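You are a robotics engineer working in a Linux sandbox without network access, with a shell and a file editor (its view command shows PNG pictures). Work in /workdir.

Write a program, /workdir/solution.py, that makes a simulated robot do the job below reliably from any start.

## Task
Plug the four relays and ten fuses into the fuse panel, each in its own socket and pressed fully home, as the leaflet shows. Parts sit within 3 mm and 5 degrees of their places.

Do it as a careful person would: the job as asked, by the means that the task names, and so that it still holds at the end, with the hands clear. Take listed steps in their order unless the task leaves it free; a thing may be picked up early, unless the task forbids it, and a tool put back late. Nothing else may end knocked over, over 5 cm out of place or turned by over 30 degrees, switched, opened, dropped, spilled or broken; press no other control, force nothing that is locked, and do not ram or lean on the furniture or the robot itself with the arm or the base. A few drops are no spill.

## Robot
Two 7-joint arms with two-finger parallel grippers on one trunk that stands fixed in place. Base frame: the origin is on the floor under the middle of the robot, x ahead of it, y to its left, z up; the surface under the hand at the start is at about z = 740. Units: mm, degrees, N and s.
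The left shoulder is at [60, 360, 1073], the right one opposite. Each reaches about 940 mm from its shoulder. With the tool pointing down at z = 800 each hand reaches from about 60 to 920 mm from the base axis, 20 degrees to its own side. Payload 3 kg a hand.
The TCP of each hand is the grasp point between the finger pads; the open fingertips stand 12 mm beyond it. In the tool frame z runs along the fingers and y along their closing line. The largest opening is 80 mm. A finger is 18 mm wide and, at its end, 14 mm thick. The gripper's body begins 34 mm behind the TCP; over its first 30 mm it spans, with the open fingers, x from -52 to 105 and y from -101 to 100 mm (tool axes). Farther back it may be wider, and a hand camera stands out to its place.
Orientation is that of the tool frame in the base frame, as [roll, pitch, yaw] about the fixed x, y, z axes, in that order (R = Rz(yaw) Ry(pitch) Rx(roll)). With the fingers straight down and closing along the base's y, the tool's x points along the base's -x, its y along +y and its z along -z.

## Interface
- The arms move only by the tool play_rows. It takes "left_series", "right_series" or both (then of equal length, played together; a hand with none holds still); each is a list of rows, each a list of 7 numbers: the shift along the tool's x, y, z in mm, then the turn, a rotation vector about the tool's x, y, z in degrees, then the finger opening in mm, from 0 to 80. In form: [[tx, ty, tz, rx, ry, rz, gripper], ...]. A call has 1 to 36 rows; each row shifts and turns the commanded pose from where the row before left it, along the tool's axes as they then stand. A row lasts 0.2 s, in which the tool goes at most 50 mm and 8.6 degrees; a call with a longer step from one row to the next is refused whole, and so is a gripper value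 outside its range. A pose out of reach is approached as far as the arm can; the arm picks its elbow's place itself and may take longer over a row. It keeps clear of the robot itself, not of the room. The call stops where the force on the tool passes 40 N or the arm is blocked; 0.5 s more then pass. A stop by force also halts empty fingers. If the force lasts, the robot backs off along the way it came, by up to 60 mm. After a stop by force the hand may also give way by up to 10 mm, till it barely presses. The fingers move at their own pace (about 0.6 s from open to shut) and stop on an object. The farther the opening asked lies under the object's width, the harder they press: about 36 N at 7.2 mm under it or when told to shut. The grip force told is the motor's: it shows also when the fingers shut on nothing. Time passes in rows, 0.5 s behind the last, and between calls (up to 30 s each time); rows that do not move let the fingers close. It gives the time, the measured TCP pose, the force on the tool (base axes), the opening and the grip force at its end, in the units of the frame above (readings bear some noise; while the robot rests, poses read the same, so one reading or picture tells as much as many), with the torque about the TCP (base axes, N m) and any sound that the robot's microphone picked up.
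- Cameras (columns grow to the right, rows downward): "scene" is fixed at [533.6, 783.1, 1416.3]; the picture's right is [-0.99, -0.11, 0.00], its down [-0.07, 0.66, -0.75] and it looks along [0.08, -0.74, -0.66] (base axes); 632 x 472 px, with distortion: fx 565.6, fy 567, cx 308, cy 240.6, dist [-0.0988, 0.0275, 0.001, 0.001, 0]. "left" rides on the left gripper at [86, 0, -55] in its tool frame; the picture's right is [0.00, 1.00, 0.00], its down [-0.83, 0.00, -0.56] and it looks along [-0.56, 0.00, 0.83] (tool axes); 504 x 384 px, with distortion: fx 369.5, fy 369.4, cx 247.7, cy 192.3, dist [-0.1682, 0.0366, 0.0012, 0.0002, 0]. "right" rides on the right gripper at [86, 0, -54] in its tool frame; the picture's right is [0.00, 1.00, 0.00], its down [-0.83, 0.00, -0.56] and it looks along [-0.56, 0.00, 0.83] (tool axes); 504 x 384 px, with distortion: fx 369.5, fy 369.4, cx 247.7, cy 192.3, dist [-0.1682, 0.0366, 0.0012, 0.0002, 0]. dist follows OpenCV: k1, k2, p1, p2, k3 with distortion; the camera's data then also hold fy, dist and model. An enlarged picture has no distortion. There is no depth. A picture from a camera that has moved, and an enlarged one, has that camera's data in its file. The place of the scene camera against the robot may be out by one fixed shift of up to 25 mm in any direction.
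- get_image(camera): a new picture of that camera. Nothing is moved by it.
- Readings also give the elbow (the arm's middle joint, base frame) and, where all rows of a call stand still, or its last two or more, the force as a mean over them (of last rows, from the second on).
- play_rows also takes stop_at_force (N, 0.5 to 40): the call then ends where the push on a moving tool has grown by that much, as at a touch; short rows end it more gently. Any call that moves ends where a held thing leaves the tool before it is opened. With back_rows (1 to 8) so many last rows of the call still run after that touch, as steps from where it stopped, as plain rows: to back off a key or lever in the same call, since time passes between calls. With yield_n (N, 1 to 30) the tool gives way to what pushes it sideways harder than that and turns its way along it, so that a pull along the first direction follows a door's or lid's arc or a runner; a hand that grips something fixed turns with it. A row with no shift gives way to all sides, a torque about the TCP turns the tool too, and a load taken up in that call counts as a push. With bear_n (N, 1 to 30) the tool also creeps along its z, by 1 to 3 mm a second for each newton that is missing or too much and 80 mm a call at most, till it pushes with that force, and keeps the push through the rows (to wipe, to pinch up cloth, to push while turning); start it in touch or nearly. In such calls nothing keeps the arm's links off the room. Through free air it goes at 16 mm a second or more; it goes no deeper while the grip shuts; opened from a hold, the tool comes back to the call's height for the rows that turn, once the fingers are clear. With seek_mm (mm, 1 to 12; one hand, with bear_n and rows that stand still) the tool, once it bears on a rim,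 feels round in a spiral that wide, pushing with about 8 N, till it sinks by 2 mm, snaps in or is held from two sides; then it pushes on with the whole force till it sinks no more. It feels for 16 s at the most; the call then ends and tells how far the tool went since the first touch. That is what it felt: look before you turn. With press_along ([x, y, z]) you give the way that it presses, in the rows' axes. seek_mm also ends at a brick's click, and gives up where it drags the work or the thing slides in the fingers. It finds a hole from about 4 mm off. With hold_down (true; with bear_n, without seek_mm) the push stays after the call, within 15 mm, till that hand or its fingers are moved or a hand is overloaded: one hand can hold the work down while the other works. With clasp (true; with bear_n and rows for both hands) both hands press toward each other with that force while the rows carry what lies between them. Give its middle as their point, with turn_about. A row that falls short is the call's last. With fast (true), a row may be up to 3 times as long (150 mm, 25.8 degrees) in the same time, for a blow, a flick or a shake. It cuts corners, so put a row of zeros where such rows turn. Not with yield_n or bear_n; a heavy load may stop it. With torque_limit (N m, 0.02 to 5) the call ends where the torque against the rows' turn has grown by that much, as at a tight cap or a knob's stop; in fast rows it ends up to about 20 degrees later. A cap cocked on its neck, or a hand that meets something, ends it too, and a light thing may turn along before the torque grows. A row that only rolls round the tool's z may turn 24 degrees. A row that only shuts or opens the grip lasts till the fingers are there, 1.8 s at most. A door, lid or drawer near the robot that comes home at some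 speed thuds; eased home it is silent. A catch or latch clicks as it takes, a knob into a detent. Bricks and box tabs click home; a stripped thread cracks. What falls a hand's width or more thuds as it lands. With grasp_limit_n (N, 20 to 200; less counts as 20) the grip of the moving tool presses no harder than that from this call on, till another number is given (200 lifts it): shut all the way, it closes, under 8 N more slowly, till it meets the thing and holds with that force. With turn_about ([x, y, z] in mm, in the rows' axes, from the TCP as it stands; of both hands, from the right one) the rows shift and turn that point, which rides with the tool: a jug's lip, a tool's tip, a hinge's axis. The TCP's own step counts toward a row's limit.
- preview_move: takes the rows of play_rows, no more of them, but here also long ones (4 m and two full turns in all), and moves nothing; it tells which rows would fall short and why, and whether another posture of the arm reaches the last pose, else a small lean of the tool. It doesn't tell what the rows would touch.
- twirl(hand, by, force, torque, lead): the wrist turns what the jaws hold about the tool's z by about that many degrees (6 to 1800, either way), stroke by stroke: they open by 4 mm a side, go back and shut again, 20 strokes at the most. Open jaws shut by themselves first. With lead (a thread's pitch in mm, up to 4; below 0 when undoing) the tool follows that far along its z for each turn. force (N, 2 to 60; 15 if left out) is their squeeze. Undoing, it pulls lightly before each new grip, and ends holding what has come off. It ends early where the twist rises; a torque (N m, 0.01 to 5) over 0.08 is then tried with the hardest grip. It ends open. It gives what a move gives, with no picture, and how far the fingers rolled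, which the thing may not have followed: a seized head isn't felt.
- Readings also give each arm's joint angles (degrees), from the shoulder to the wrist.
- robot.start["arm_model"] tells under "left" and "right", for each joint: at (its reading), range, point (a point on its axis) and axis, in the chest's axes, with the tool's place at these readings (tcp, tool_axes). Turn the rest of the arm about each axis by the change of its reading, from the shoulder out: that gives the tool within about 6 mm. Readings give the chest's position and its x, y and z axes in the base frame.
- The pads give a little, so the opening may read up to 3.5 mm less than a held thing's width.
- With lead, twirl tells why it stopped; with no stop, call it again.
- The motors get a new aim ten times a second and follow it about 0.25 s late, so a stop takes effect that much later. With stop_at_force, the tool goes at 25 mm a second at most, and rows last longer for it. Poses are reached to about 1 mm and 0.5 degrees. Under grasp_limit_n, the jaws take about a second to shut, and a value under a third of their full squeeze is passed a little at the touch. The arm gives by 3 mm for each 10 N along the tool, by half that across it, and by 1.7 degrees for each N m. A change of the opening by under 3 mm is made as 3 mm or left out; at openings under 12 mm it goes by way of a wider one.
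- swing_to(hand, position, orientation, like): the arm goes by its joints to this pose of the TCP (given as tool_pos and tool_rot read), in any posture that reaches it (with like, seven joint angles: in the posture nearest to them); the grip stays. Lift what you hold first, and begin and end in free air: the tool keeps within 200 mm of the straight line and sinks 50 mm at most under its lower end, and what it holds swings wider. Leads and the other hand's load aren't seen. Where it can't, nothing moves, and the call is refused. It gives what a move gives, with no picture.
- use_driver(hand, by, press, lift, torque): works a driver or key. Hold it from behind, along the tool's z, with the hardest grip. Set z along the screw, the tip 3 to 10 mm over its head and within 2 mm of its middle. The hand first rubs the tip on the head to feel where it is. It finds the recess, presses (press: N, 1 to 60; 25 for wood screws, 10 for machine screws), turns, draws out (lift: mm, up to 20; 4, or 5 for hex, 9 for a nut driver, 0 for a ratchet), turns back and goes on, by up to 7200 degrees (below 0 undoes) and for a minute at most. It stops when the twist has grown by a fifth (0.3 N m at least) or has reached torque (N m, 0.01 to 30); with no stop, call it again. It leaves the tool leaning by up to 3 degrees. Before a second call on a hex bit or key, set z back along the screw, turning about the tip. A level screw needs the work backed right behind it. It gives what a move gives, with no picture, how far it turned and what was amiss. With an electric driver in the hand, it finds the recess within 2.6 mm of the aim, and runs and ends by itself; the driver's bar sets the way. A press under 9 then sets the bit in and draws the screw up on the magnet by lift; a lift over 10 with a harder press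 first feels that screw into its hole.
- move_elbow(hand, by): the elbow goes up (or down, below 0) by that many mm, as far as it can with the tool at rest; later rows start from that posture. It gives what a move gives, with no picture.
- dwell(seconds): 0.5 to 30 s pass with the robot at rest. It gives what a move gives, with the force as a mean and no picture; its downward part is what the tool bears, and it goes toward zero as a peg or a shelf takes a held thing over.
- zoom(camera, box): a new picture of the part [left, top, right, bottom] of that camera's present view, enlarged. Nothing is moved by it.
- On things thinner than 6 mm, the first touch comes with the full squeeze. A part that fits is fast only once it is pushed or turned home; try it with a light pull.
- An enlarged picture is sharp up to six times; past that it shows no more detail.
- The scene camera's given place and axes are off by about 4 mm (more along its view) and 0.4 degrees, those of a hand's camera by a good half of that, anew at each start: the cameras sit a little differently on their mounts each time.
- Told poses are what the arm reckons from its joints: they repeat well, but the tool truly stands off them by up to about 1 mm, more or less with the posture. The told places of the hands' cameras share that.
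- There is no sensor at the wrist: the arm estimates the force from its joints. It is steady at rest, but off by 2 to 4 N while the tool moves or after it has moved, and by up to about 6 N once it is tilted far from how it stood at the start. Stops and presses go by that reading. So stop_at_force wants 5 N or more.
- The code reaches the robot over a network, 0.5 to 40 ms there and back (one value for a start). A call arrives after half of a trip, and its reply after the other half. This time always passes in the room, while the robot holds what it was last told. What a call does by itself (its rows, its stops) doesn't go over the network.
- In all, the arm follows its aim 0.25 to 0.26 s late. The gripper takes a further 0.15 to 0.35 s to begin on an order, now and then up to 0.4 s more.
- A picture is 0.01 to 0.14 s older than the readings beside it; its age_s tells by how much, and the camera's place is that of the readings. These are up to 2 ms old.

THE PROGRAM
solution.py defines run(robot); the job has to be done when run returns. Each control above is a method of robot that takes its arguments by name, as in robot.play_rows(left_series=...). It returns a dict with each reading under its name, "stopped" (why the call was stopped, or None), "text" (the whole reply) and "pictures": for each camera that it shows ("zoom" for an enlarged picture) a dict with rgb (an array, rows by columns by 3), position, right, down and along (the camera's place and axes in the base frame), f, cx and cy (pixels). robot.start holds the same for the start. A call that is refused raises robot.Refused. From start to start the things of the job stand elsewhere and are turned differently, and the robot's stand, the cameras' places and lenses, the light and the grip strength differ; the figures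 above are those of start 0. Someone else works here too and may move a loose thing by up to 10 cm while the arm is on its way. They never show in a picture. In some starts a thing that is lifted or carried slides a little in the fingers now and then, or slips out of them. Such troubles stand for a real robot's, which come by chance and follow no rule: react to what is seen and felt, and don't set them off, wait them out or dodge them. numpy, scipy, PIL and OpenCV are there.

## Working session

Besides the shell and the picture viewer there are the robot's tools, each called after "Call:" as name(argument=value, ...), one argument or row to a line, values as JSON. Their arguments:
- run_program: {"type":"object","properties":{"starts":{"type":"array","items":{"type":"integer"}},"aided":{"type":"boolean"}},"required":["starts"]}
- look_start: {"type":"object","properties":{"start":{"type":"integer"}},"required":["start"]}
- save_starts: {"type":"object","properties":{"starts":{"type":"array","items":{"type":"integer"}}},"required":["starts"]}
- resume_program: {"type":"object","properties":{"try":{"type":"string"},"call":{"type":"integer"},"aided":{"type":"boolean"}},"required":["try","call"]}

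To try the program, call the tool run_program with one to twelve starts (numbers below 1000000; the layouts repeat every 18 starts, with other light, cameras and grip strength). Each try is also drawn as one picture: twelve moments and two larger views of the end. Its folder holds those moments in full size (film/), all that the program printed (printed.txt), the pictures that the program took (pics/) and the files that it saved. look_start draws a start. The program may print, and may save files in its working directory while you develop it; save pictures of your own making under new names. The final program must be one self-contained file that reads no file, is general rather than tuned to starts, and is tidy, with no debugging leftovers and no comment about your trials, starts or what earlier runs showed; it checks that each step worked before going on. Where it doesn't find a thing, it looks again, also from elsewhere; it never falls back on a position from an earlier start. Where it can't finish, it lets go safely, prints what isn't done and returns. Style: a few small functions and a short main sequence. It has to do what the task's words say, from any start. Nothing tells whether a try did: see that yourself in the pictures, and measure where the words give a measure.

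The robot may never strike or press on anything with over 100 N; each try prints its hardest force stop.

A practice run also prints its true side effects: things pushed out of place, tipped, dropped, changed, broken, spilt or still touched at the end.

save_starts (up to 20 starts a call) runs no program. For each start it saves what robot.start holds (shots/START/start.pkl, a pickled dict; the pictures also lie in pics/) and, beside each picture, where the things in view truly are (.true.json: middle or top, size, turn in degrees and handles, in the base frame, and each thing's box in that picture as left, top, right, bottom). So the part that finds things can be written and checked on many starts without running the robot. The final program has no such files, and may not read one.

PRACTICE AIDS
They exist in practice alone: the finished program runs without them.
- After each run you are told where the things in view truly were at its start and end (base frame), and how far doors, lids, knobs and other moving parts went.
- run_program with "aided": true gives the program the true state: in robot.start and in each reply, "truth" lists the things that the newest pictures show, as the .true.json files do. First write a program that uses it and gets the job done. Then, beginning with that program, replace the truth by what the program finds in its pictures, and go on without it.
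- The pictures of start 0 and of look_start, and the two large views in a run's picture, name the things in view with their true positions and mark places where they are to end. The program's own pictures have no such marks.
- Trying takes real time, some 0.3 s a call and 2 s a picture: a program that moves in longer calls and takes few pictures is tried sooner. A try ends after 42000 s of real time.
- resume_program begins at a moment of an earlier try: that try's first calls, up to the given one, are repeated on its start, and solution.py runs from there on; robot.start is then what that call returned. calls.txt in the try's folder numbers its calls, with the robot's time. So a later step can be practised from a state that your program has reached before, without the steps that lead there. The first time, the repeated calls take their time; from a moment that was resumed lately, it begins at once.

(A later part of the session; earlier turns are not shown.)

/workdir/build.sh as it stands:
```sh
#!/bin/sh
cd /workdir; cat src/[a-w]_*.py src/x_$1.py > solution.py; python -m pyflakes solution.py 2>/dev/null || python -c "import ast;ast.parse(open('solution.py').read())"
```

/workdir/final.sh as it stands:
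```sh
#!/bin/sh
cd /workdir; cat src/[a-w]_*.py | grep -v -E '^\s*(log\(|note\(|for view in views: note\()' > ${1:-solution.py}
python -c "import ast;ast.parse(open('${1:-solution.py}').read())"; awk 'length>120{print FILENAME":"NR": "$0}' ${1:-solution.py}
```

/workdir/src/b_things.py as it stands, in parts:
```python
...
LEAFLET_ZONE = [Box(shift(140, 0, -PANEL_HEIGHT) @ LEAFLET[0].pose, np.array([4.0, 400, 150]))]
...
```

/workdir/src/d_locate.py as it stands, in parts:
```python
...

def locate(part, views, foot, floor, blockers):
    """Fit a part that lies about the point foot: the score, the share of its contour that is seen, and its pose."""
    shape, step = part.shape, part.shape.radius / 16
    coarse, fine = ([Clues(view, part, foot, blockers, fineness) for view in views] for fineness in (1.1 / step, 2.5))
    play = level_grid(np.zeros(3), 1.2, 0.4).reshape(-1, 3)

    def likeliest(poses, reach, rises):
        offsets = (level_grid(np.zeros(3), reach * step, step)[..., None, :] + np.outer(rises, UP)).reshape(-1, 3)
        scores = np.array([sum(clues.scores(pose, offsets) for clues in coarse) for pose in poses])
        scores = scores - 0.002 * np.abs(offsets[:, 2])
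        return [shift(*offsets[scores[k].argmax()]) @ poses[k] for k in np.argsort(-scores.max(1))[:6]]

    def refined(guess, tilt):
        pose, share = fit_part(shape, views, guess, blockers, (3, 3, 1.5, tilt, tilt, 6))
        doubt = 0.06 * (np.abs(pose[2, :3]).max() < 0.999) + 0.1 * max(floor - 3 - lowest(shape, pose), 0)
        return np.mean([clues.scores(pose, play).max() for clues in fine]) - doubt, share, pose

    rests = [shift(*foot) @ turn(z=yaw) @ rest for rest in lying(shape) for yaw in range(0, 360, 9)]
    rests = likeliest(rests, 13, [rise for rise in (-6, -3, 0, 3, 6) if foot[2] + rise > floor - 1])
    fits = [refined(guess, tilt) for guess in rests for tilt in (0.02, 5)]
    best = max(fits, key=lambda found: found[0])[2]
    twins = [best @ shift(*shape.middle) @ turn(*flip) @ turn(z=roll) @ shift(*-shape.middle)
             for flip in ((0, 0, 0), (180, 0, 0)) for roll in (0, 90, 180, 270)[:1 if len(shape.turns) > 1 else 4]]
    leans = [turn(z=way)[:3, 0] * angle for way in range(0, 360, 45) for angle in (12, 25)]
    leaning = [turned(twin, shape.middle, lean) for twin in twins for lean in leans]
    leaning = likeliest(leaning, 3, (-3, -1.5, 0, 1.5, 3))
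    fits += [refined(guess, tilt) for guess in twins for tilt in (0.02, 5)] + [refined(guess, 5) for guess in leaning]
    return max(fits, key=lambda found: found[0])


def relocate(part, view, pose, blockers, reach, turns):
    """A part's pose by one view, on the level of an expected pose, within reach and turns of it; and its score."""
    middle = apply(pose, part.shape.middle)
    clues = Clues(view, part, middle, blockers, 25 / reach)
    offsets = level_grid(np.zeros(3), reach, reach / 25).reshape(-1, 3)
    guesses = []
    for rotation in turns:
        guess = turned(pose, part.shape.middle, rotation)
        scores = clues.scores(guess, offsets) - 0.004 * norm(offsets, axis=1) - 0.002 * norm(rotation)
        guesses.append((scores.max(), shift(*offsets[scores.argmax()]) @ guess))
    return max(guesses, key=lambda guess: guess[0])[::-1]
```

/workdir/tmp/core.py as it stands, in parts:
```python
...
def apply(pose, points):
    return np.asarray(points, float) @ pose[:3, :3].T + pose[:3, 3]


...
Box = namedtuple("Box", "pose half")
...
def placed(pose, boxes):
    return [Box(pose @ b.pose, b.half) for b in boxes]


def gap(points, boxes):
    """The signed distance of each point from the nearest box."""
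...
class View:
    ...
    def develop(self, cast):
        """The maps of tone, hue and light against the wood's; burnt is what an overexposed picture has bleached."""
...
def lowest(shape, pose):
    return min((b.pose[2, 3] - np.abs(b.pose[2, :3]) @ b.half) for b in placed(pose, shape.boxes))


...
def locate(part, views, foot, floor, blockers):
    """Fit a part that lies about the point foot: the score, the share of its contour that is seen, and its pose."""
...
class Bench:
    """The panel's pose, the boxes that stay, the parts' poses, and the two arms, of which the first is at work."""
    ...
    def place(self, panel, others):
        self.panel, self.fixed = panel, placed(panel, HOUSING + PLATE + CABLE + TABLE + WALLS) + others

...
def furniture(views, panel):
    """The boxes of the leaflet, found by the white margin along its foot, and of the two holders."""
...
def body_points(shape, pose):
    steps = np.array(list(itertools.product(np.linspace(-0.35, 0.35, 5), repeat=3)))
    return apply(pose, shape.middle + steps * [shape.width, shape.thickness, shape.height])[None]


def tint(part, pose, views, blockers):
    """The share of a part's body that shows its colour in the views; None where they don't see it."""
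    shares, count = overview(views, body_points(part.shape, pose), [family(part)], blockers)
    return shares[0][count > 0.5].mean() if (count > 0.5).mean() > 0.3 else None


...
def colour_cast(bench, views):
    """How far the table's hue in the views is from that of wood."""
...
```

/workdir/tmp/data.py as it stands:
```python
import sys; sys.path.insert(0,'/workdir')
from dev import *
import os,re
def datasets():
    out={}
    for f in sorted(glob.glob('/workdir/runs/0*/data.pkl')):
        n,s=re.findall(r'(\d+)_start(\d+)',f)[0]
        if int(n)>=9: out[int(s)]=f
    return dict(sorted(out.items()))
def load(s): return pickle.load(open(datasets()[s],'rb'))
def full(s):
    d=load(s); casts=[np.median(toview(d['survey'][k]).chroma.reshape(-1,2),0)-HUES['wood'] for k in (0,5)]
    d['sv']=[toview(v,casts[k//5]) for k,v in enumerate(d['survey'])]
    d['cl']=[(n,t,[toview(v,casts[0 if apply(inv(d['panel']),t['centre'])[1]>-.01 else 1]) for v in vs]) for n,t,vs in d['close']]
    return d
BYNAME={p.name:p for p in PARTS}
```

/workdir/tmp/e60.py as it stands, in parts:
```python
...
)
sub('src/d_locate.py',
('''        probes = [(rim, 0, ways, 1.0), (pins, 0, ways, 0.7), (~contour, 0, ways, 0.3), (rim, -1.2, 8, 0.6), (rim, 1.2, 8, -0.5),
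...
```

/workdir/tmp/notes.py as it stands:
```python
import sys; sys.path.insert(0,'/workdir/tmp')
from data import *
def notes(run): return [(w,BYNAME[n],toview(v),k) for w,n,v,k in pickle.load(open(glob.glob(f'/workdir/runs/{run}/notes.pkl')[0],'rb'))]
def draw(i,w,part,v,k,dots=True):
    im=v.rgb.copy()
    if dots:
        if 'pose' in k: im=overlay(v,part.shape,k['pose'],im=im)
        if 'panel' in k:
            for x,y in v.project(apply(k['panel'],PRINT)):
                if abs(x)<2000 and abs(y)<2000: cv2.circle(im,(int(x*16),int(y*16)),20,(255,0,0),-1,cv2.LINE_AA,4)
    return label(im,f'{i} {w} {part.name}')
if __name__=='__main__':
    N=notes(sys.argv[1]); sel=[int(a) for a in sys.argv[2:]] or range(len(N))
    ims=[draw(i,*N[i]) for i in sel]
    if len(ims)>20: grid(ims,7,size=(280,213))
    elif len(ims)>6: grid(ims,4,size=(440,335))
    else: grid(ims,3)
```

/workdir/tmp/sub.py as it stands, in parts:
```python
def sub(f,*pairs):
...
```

```bash
cd /workdir/tmp && export OMP_NUM_THREADS=1 OPENBLAS_NUM_THREADS=1 && cat > t53.py <<'E'
from notes import *
for run in ['033_start3020','033_start3022','033_start3023']:
    N=[n for n in notes(run) if n[0]=='survey']; V=[n[2] for n in N]; panel=N[0][3]['panel']
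    b=Bench.__new__(Bench); b.poses={}; b.place(panel,placed(panel,LEAFLET_ZONE))
    for k in (0,5):
        c=colour_cast(b,V[k:k+5]); [v.develop(c) for v in V[k:k+5]]
    B=furniture(V,panel); print(run,[(inv(panel)@b.pose)[:2,3].round() for b in B[-2:]],[b.half[1] for b in B[-2:]])
E
python t53.py; cat > t54.py <<'E'
from notes import *
from t11 import Pool
def cases(run):
    N=notes(run); out=[]; i=0
    while i<len(N):
        if N[i][0]=='inspect': out.append((i,N[i][1],[N[i][2],N[i+1][2]],N[i][3])); i+=2
        else: i+=1
    return out
def job(run):
    o=[]
    for i,part,V,k in cases(run):
        sh=part.shape; mid=apply(k['pose'],sh.middle); floor=k['panel'][2,3]-50
        off=norm((mid-k['foot'])[:2])
        if off>10*sh.radius/16 or lowest(sh,k['pose'])<floor-2.5:
            B=[Box(*b) for b in k['blockers']]
            t=time.time(); s,share,p=locate(part,V,k['foot'],floor,B); t=time.time()-t
            m=apply(p,sh.middle)
            s2,share2,p2=locate(part,V,np.r_[m[:2],k['foot'][2]],floor,B)
            o.append(f"{run} {i} {part.name} old {mid} {k['pose'][2,:3]} low {lowest(sh,k['pose'])-floor:.1f} off {off:.0f}| {s:.2f} {share:.2f} {m-mid} {p[2,:3]} | {s2:.2f} {share2:.2f} {apply(p2,sh.middle)-mid} {p2[2,:3]} {t:.1f}s")
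    return '\n'.join(o)
if __name__=='__main__':
    for o in Pool(2).imap(job,[f.split('/')[-2] for f in sorted(glob.glob('/workdir/runs/03[03]*/notes.pkl'))]): print(o,flush=True)
E
timeout 560 python t54.py
```

```text
white 0.9431110434790327 [0.9  0.81 0.81 0.9 ]
033_start3020 [array([ -0., 254.]), array([  -2., -274.])] [np.float64(62.5), np.float64(82.5)]
white 0.9135841856594129 [0.84 0.79 0.79 0.84]
033_start3022 [array([  -0., -274.]), array([ -2., 254.])] [np.float64(82.5), np.float64(62.5)]
white 0.9115657085485664 [0.9  0.82 0.82 0.9 ]
033_start3023 [array([ -1., 256.]), array([   1., -276.])] [np.float64(62.5), np.float64(82.5)]
030_start124 43 black relay old [475.98  77.96 752.42] [-1.  0. -0.] low -2.2 off 33| -0.40 0.16 [0. 0. 0.] [-1.  0. -0.] | -0.26 0.21 [  8.66 -13.73  11.67] [0.29 0.24 0.92] 5.4s
030_start124 45 black relay old [395.41 135.26 754.2 ] [ 0. -1. -0.] low -0.4 off 20| 1.73 0.94 [0. 0. 0.] [ 0. -1. -0.] | 1.73 0.94 [ 0.01 -0.03  0.  ] [ 0. -1. -0.] 5.0s
030_start124 47 yellow relay old [596.96 386.53 755.05] [-0. -1.  0.] low 0.5 off 21| 0.80 0.82 [0. 0. 0.] [-0. -1.  0.] | 0.57 0.62 [-0.47 -0.63  2.24] [-0.   -0.07  1.  ] 3.9s
030_start1999 46 green relay old [563.95 209.81 774.42] [-0.24 -0.02  0.97] low 9.1 off 28| 0.05 0.33 [0. 0. 0.] [-0.24 -0.02  0.97] | 0.86 0.58 [ -0.29 -21.5  -18.65] [-0.04  1.   -0.01] 5.6s
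030_start1999 48 yellow blade fuse old [506.61 237.57 755.56] [-1.   -0.02 -0.04] low 5.4 off 10| 0.64 0.62 [0. 0. 0.] [-1.   -0.02 -0.04] | 0.62 0.58 [0.12 0.51 2.76] [-1.   -0.01 -0.02] 3.1s
030_start1999 52 green maxi fuse old [ 748.89 -134.84  740.95] [ 0.  1. -0.] low -3.8 off 19| 0.04 0.47 [ 0.4  -2.04  2.56] [ 0.  1. -0.] | 0.04 0.47 [ 0.98 -1.97  2.33] [ 0.  1. -0.] 4.2s
030_start1999 54 brown blade fuse old [ 790.05 -205.8   752.13] [-0.03  0.03  1.  ] low -1.5 off 15| -0.34 0.06 [0. 0. 0.] [-0.03  0.03  1.  ] | 0.03 0.47 [ -0.79 -15.31   3.17] [ 0.02 -0.56  0.83] 4.0s
030_start1999 56 red maxi fuse old [ 780.57 -220.87  740.52] [-0.    0.87  0.49] low -11.8 off 17| -0.14 0.20 [ 8.85 -2.4  15.81] [-0.98 -0.17 -0.04] | -0.02 0.25 [ 7.57  3.91 24.86] [-1. -0.  0.] 4.7s
030_start1999 98 yellow blade fuse old [504.04 226.41 759.45] [0. 0. 1.] low 6.0 off 11| -0.56 0.00 [0. 0. 0.] [0. 0. 1.] | -0.56 0.00 [-0.86  0.    0.  ] [0. 0. 1.] 2.6s
030_start1999 100 blue blade fuse old [666.06  95.7  797.23] [0. 0. 1.] low 43.8 off 10| 0.57 0.59 [0. 0. 0.] [0. 0. 1.] | 0.71 0.91 [ 1.11 -1.02 -0.19] [-0.  0. -1.] 4.7s


030_start2002 89 brown blade fuse old [ 810.39 -118.69  759.56] [-0.01 -0.    1.  ] low 6.2 off 14| -0.43 0.00 [0. 0. 0.] [-0.01 -0.    1.  ] | -0.37 0.00 [ 5.89 10.3  -3.32] [-0.    0.02  1.  ] 4.2s
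030_start2002 97 blue blade fuse old [ 764.91 -102.69  746.41] [-0.24  0.94 -0.25] low -0.2 off 9| 1.47 0.92 [0. 0. 0.] [-0.24  0.94 -0.25] | 1.47 0.92 [ 0.    0.03 -0.08] [-0.24  0.94 -0.25] 4.6s


030_start2009 71 green maxi fuse old [837.19  95.96 756.47] [-0.98  0.09 -0.17] low 0.3 off 24| 0.70 0.43 [0. 0. 0.] [-0.98  0.09 -0.17] | 1.45 0.92 [-7.13 -3.33 -9.38] [ 0.13  0.98 -0.16] 5.1s
030_start2009 75 green maxi fuse old [814.04 177.8  763.99] [-0.   -0.04  1.  ] low 1.0 off 17| -0.05 0.44 [0. 0. 0.] [-0.   -0.04  1.  ] | 0.03 0.00 [-14.39   6.99 -22.4 ] [-0.  1. -0.] 4.8s
030_start2009 79 brown blade fuse old [ 820.8  -334.11  738.59] [-0.02  1.   -0.01] low -4.0 off 15| 0.06 0.44 [0.51 1.15 0.56] [ 0.  1. -0.] | 1.25 0.89 [-1.39 -5.9   5.39] [-0.01  1.   -0.03] 2.9s
030_start2009 81 green maxi fuse old [810.72 183.62 766.81] [0.02 0.18 0.98] low 3.9 off 35| 0.01 0.43 [0. 0. 0.] [0.02 0.18 0.98] | 1.27 0.95 [ 22.02 -25.25 -22.52] [ 0.    1.   -0.08] 4.2s
030_start2009 85 brown blade fuse old [ 824.   -337.01  741.4 ] [ 0.  1. -0.] low -1.0 off 14| 0.14 0.46 [0. 0. 0.] [ 0.  1. -0.] | 1.21 0.90 [-4.5  -3.15  2.4 ] [-0.  1. -0.] 3.0s
030_start2009 87 green maxi fuse old [820.74 212.83 764.26] [ 0.14 -0.42  0.89] low 1.8 off 28| -0.30 0.14 [0. 0. 0.] [ 0.14 -0.42  0.89] | 0.25 0.45 [ 13.54 -21.02  -9.65] [-0.98  0.08 -0.17] 4.4s
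030_start2009 91 green maxi fuse old [760.44 244.28 750.78] [-0.94  0.04 -0.35] low -6.4 off 22| -0.15 0.22 [-4.59 -1.97  1.3 ] [-1.  0.  0.] | -0.07 0.22 [-9.36  0.62  4.69] [-1.  0.  0.] 4.3s
030_start2009 95 blue blade fuse old [717.69 140.45 802.17] [ 0. -0.  1.] low 49.4 off 15| 0.47 0.91 [0. 0. 0.] [ 0. -0.  1.] | 0.57 0.70 [-12.31  -1.29  -1.79] [ 0.    0.01 -1.  ] 4.1s
030_start2009 97 yellow blade fuse old [764.32 -14.31 803.17] [ 0.  0. -1.] low 57.2 off 12| 1.01 0.66 [0. 0. 0.] [ 0.  0. -1.] | 0.97 0.79 [-1.14 -0.38 -6.4 ] [ 0. -0. -1.] 5.5s
030_start2009 121 green blade fuse old [741.14 -95.79 751.24] [-0.86  0.18  0.48] low -1.1 off 17| -0.19 0.31 [0. 0. 0.] [-0.86  0.18  0.48] | 0.02 0.16 [ 8.12 12.07 -8.93] [ 0. -1.  0.] 4.9s
030_start2011 51 grey relay old [755.64 -77.36 802.46] [0. 0. 1.] low 38.1 off 20| 0.30 0.58 [0. 0. 0.] [0. 0. 1.] | 0.51 0.71 [10.46 -0.36  0.55] [0.01 0.   1.  ] 7.8s
030_start2011 53 grey relay old [ 690.88 -156.03  806.04] [-0.  1. -0.] low 51.1 off 19| 1.38 0.94 [0. 0. 0.] [-0.  1. -0.] | 1.36 0.94 [-0.02 -0.01 -0.02] [-0.  1. -0.] 8.3s
030_start2012 49 grey relay old [775.04 313.21 753.95] [ 0. -1. -0.] low -0.5 off 19| 1.52 0.69 [0. 0. 0.] [ 0. -1. -0.] | 1.53 0.68 [-0.22  0.11 -0.08] [ 0. -1. -0.] 6.2s
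030_start2012 52 grey relay old [725.35 329.07 766.62] [-0.08  0.09  0.99] low 1.8 off 24| -0.31 0.24 [0. 0. 0.] [-0.08  0.09  0.99] | -0.17 0.22 [ 13.12  20.06 -13.15] [-0.07 -1.    0.05] 6.7s


033_start3015 54 grey relay old [536.28  65.84 800.41] [-1.  0.  0.] low 46.2 off 23| 0.28 0.42 [0. 0. 0.] [-1.  0.  0.] | 0.22 0.46 [ 1.7  -5.84 -2.89] [1. 0. 0.] 8.8s
033_start3015 71 grey relay old [536.87  59.84 799.73] [-1.   -0.05  0.08] low 43.9 off 18| 0.52 0.60 [0. 0. 0.] [-1.   -0.05  0.08] | 0.48 0.46 [0.31 8.52 1.28] [-1.    0.    0.08] 6.2s
033_start3015 75 yellow relay old [420.46 -47.31 765.89] [ 0. -0.  1.] low 2.2 off 20| -0.09 0.25 [0. 0. 0.] [ 0. -0.  1.] | -0.09 0.25 [ 0.41 -0.02  1.52] [-0. -0.  1.] 7.7s
033_start3015 78 grey relay old [462.15  39.09 752.79] [0.99 0.01 0.12] low -3.0 off 25| 0.80 0.58 [0. 0. 0.] [0.99 0.01 0.12] | 1.64 0.90 [ 0.79 -0.22 -0.48] [ 0.  0. -1.] 7.9s
033_start3015 83 grey relay old [360.72 199.44 751.62] [0.01 0.   1.  ] low -12.2 off 0| 1.29 0.67 [-0.38  0.15  0.31] [-0.01  0.01 -1.  ] | 1.28 0.66 [-0.33  0.2   0.22] [-0.01  0.01 -1.  ] 4.9s
033_start3015 85 yellow relay old [420.05 -47.43 765.19] [-0.  0.  1.] low 1.5 off 20| -0.09 0.25 [0. 0. 0.] [-0.  0.  1.] | -0.09 0.26 [-0.05 -0.1  -0.15] [-0.  0.  1.] 7.0s

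033_start3017 50 brown blade fuse old [743.76 -65.67 796.06] [ 0.01  0.02 -1.  ] low 49.6 off 9| 0.20 0.61 [0. 0. 0.] [ 0.01  0.02 -1.  ] | 0.15 0.58 [ 0.34 -0.83 -1.52] [ 0.  0. -1.] 5.4s
033_start3017 52 yellow relay old [ 607.8  -246.86  767.09] [-0. -0.  1.] low 3.5 off 20| -0.04 0.13 [0. 0. 0.] [-0. -0.  1.] | -0.05 0.23 [-0.28  0.39 -2.2 ] [ 0. -0.  1.] 3.7s
033_start3017 82 green maxi fuse old [815.28 175.33 769.35] [ 0.01 -0.04  1.  ] low 5.8 off 19| -0.10 0.39 [0. 0. 0.] [ 0.01 -0.04  1.  ] | 0.03 0.37 [-11.07   4.54 -26.84] [-0.02  1.   -0.01] 4.9s
033_start3017 92 yellow blade fuse old [762.09 -15.09 796.6 ] [-0.  0. -1.] low 50.2 off 11| 1.02 0.67 [0. 0. 0.] [-0.  0. -1.] | 0.98 0.80 [ 0.06 -0.63  0.07] [ 0. -0. -1.] 5.2s
033_start3017 113 green blade fuse old [825.04 -92.99 744.49] [-0.02  0.97 -0.25] low 0.1 off 13| 1.34 0.96 [0. 0. 0.] [-0.02  0.97 -0.25] | 1.35 0.98 [0.07 0.21 0.03] [-0.    0.97 -0.25] 4.7s
033_start3018 49 grey relay old [673.82 227.79 752.47] [ 0.01 -0.03  1.  ] low -11.6 off 18| 1.41 0.79 [-0.39  0.   -0.7 ] [-0.  0. -1.] | 1.45 0.79 [-0.43  0.03 -0.73] [-0.  0. -1.] 5.7s


033_start3021 50 brown blade fuse old [494.3   -3.68 753.75] [-0.01  0.11 -0.99] low 6.7 off 12| 0.42 0.49 [0. 0. 0.] [-0.01  0.11 -0.99] | 0.44 0.52 [-3.71  9.57 -0.36] [-0.03  0.03  1.  ] 3.7s
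033_start3021 52 green relay old [382.23 138.87 753.83] [ 1. -0.  0.] low -0.6 off 27| 1.80 0.93 [0. 0. 0.] [ 1. -0.  0.] | 1.76 0.93 [-0.03  0.32  0.01] [ 1. -0.  0.] 4.6s
033_start3021 54 brown blade fuse old [ 642.86 -383.19  754.14] [-1.    0.04  0.06] low 4.1 off 10| 0.42 0.45 [0. 0. 0.] [-1.    0.04  0.06] | 0.77 0.95 [ -2.2   -6.51 -11.44] [-0.    1.   -0.05] 2.4s
033_start3021 109 purple blade fuse old [549.18 -72.02 759.53] [-0. -0.  1.] low 6.0 off 13| -0.43 0.00 [0. 0. 0.] [-0. -0.  1.] | -0.46 0.00 [ 2.44 10.34 -0.  ] [-0.  0.  1.] 3.5s
033_start3022 12 brown blade fuse old [ 631.31 -407.24  756.22] [-0. -0.  1.] low 2.9 off 9| -0.39 0.00 [0. 0. 0.] [-0. -0.  1.] | -0.37 0.00 [-7.15 -9.44  0.05] [ 0. -0.  1.] 2.9s
033_start3022 18 grey relay old [ 616.75 -272.99  762.4 ] [0. 0. 1.] low -1.4 off 22| -0.20 0.19 [0. 0. 0.] [0. 0. 1.] | 0.03 0.39 [11.21  0.07  1.21] [-0.35 -0.02  0.93] 5.6s
033_start3022 40 brown blade fuse old [ 454.6  -121.16  753.33] [0. 0. 1.] low 0.0 off 10| -0.52 0.00 [0. 0. 0.] [0. 0. 1.] | -0.52 0.00 [  0.86 -10.3    0.  ] [0. 0. 1.] 3.3s
033_start3022 53 green relay old [483.45 120.2  764.93] [0.14 0.22 0.97] low -0.4 off 27| -0.43 0.10 [0. 0. 0.] [0.14 0.22 0.97] | -0.25 0.23 [14.25 11.94  2.99] [ 0. -0.  1.] 4.3s
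033_start3022 55 green blade fuse old [524.32  84.74 797.89] [ 0.  0. -1.] low 51.4 off 11| 0.41 0.51 [0. 0. 0.] [ 0.  0. -1.] | 0.39 0.60 [-1.03  1.   -0.31] [-0.05 -0.04 -1.  ] 3.5s
033_start3022 62 green relay old [500.8   63.94 762.14] [-0.    0.21  0.98] low -2.9 off 21| -0.26 0.25 [0. 0. 0.] [-0.    0.21  0.98] | -0.34 0.19 [ 3.61  6.75 -9.92] [ 1. -0. -0.] 6.3s
033_start3023 22 grey relay old [659.44 -30.13 762.83] [-0.01 -0.42  0.91] low -2.6 off 31| -0.25 0.19 [  2.91 -41.02   3.07] [0.04 0.08 1.  ] | -0.38 0.21 [-18.89 -29.27 -12.5 ] [ 0. -1. -0.] 6.3s
033_start3023 24 grey relay old [396.12 -78.42 769.86] [0. 0. 1.] low 6.0 off 24| -0.48 0.00 [0. 0. 0.] [0. 0. 1.] | -0.32 0.00 [ -2.96 -16.73  -6.24] [-0. -0.  1.] 4.8s
033_start3023 40 black relay old [606.81  68.22 771.45] [-0.16  0.02  0.99] low 6.5 off 30| 0.04 0.46 [0. 0. 0.] [-0.16  0.02  0.99] | 0.38 0.68 [ 10.02 -20.01  -9.19] [-0.   -0.06  1.  ] 5.4s
033_start3023 60 yellow relay old [566.25 135.18 764.56] [-0.02  0.17  0.99] low -0.5 off 19| -0.43 0.10 [0. 0. 0.] [-0.02  0.17  0.99] | -0.09 0.19 [-7.46 27.01 -8.12] [-0.95 -0.01  0.3 ] 6.6s
033_start3023 64 green maxi fuse old [ 774.38 -255.36  744.1 ] [-0.  1. -0.] low -0.7 off 23| 0.50 0.82 [0. 0. 0.] [-0.  1. -0.] | 0.51 0.61 [ 0.07  0.08 -0.51] [-0.02  1.   -0.02] 3.8s
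```

```bash
cd /workdir && export OMP_NUM_THREADS=1 OPENBLAS_NUM_THREADS=1 && python - <<'E'
import sys; sys.path.insert(0,'tmp')
from sub import sub
sub('src/d_locate.py',
("def locate(part, views, foot, floor, blockers):","def fit_about(part, views, foot, floor, blockers):"),
("def relocate(",'''def locate(part, views, foot, floor, blockers):
    """The best fit of a part near the point foot; where a fit ends far from there, the search follows it."""
    fits = []
    for _ in range(3):
        fits.append(fit_about(part, views, foot, floor, blockers))
        way = (apply(fits[-1][2], part.shape.middle) - foot) * [1, 1, 0]
        if norm(way) < 0.6 * part.shape.radius:
            break
        foot = foot + way
    return max(fits, key=lambda found: found[0])


def relocate('''))
E
cat > tmp/t55.py <<'E'
from t54 import *
def job2(run):
    o=[]
    for i,part,V,k in cases(run):
        sh=part.shape; mid=apply(k['pose'],sh.middle); floor=k['panel'][2,3]-50
        off=norm((mid-k['foot'])[:2])
        if off>0.6*sh.radius:
            B=[Box(*b) for b in k['blockers']]
            t=time.time(); s,share,p=locate(part,V,k['foot'],floor,B); t=time.time()-t
            m=apply(p,sh.middle); col=tint(part,p,V,B); shared=(gap(body_points(sh,p),B)<-1).mean()
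            if s>0.55 and share>0.5: o.append(f"{run} {i} {part.name} old {mid} {k['pose'][2,:3]} | {s:.2f} {share:.2f} {m-mid} {p[2,:3]} col {col} shared {shared} {t:.1f}s")
    return '\n'.join(o)
if __name__=='__main__':
    for o in Pool(2).imap(job2,[f.split('/')[-2] for f in sorted(glob.glob('/workdir/runs/03[03]*/notes.pkl'))]): print(o,flush=True)
E
cd tmp; timeout 570 python t55.py
```

```text
030_start124 45 black relay old [395.41 135.26 754.2 ] [ 0. -1. -0.] | 1.73 0.94 [0. 0. 0.] [ 0. -1. -0.] col 0.9188042778372765 shared 0.0 7.5s
030_start124 47 yellow relay old [596.96 386.53 755.05] [-0. -1.  0.] | 0.80 0.82 [0. 0. 0.] [-0. -1.  0.] col None shared 1.0 8.3s
030_start1999 46 green relay old [563.95 209.81 774.42] [-0.24 -0.02  0.97] | 1.06 0.93 [ -2.02 -23.68 -21.81] [-0.  0. -1.] col 0.901760322697139 shared 0.0 15.5s
030_start1999 48 yellow blade fuse old [506.61 237.57 755.56] [-1.   -0.02 -0.04] | 0.64 0.62 [0. 0. 0.] [-1.   -0.02 -0.04] col 0.9760920385248028 shared 0.0 5.2s
030_start1999 100 blue blade fuse old [666.06  95.7  797.23] [0. 0. 1.] | 0.71 0.91 [ 1.11 -1.02 -0.19] [-0.  0. -1.] col None shared 0.48 8.9s


030_start2002 97 blue blade fuse old [ 764.91 -102.69  746.41] [-0.24  0.94 -0.25] | 1.47 0.92 [ 0.    0.03 -0.08] [-0.24  0.94 -0.25] col 0.9794332983493805 shared 0.0 9.0s


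030_start2009 71 green maxi fuse old [837.19  95.96 756.47] [-0.98  0.09 -0.17] | 1.45 0.92 [-7.13 -3.33 -9.38] [ 0.13  0.98 -0.16] col 0.9996095817089081 shared 0.0 10.0s
030_start2009 79 brown blade fuse old [ 820.8  -334.11  738.59] [-0.02  1.   -0.01] | 1.25 0.89 [-1.39 -5.9   5.39] [-0.01  1.   -0.03] col 0.998165791810945 shared 0.32 5.6s
030_start2009 81 green maxi fuse old [810.72 183.62 766.81] [0.02 0.18 0.98] | 1.27 0.95 [ 22.02 -25.25 -22.52] [ 0.    1.   -0.08] col 0.9992259666919708 shared 0.0 11.5s
030_start2009 85 brown blade fuse old [ 824.   -337.01  741.4 ] [ 0.  1. -0.] | 1.21 0.90 [-4.5  -3.15  2.4 ] [-0.  1. -0.] col None shared 0.48 6.1s
030_start2009 87 green maxi fuse old [820.74 212.83 764.26] [ 0.14 -0.42  0.89] | 1.23 0.84 [ 14.79 -29.56 -19.53] [ 0.    1.   -0.07] col 0.9992300417423249 shared 0.0 12.8s
030_start2009 95 blue blade fuse old [717.69 140.45 802.17] [ 0. -0.  1.] | 0.57 0.70 [-12.31  -1.29  -1.79] [ 0.    0.01 -1.  ] col 0.054375741278275325 shared 0.4 12.4s
030_start2009 97 yellow blade fuse old [764.32 -14.31 803.17] [ 0.  0. -1.] | 1.01 0.66 [0. 0. 0.] [ 0.  0. -1.] col None shared 0.52 10.2s
030_start2009 116 green blade fuse old [823.5  -91.76 746.17] [ 0.  1. -0.] | 1.54 0.93 [0. 0. 0.] [ 0.  1. -0.] col 0.9984088044166565 shared 0.0 9.3s
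030_start2011 53 grey relay old [ 690.88 -156.03  806.04] [-0.  1. -0.] | 1.38 0.94 [0. 0. 0.] [-0.  1. -0.] col 0.9995556716918945 shared 0.0 16.0s
030_start2012 49 grey relay old [775.04 313.21 753.95] [ 0. -1. -0.] | 1.53 0.68 [-0.22  0.11 -0.08] [ 0. -1. -0.] col 0.9912791798114776 shared 0.0 13.1s


033_start3015 56 grey relay old [330.81  31.6  753.02] [ 0. -0. -1.] | 1.65 0.89 [-0.01 -0.02 -0.  ] [ 0. -0. -1.] col 0.95125507020019 shared 0.0 11.5s
033_start3015 78 grey relay old [462.15  39.09 752.79] [0.99 0.01 0.12] | 1.64 0.90 [ 0.79 -0.22 -0.48] [ 0.  0. -1.] col 0.9391061235666275 shared 0.0 13.5s

033_start3017 92 yellow blade fuse old [762.09 -15.09 796.6 ] [-0.  0. -1.] | 1.02 0.67 [0. 0. 0.] [-0.  0. -1.] col 0.6824269802004883 shared 0.32 9.5s
033_start3017 113 green blade fuse old [825.04 -92.99 744.49] [-0.02  0.97 -0.25] | 1.35 0.98 [0.07 0.21 0.03] [-0.    0.97 -0.25] col 0.9977189996242524 shared 0.0 8.5s
033_start3018 49 grey relay old [673.82 227.79 752.47] [ 0.01 -0.03  1.  ] | 1.45 0.79 [-0.43  0.03 -0.73] [-0.  0. -1.] col 0.9913547106385231 shared 0.0 8.0s


033_start3021 52 green relay old [382.23 138.87 753.83] [ 1. -0.  0.] | 1.80 0.93 [0. 0. 0.] [ 1. -0.  0.] col 0.8510124402840156 shared 0.0 8.9s
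033_start3021 54 brown blade fuse old [ 642.86 -383.19  754.14] [-1.    0.04  0.06] | 0.77 0.95 [ -2.2   -6.51 -11.44] [-0.    1.   -0.05] col None shared 0.472 4.8s

033_start3023 60 yellow relay old [566.25 135.18 764.56] [-0.02  0.17  0.99] | 1.11 0.96 [ -6.35  43.66 -10.47] [ 0. -1. -0.] col 0.9678334273836192 shared 0.0 13.2s
```

```bash
cd /workdir && ./final.sh tmp/final_v3.py; python tmp/lint.py tmp/final_v3.py; ./build.sh full
```

```text
unused globals ['run']
shadows shift x
shadows shift y
shadows turn x
shadows turn y
shadows box x
shadows box y
shadows placed b
shadows gap b
shadows near b
shadows hidden b
shadows tube a
shadows tube b
shadows edge_samples b
shadows __init__ b
shadows pin x
shadows pin y
shadows fuse t
shadows fuse x
shadows socket_row x
shadows socket_row y
shadows socket_frames x
shadows socket_frames y
shadows socket_frames t
shadows finger_boxes x
shadows finger_boxes a
shadows finger_boxes b
shadows find_fingers x
shadows scores x
shadows scores y
shadows room t
shadows view_from_above x
shadows view_from_above y
shadows pad_grasps b
shadows pad_grasps t
shadows stages y
shadows open_spot b
shadows drag_ways b
shadows plan_drag t
shadows part_boxes b
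shadows ground b
shadows settled b
shadows sightings x
shadows sightings y
shadows find_holders b
shadows spots b
shadows first_look x
shadows first_look y
long fit_about 28
unused attrs set()
functions 159
```

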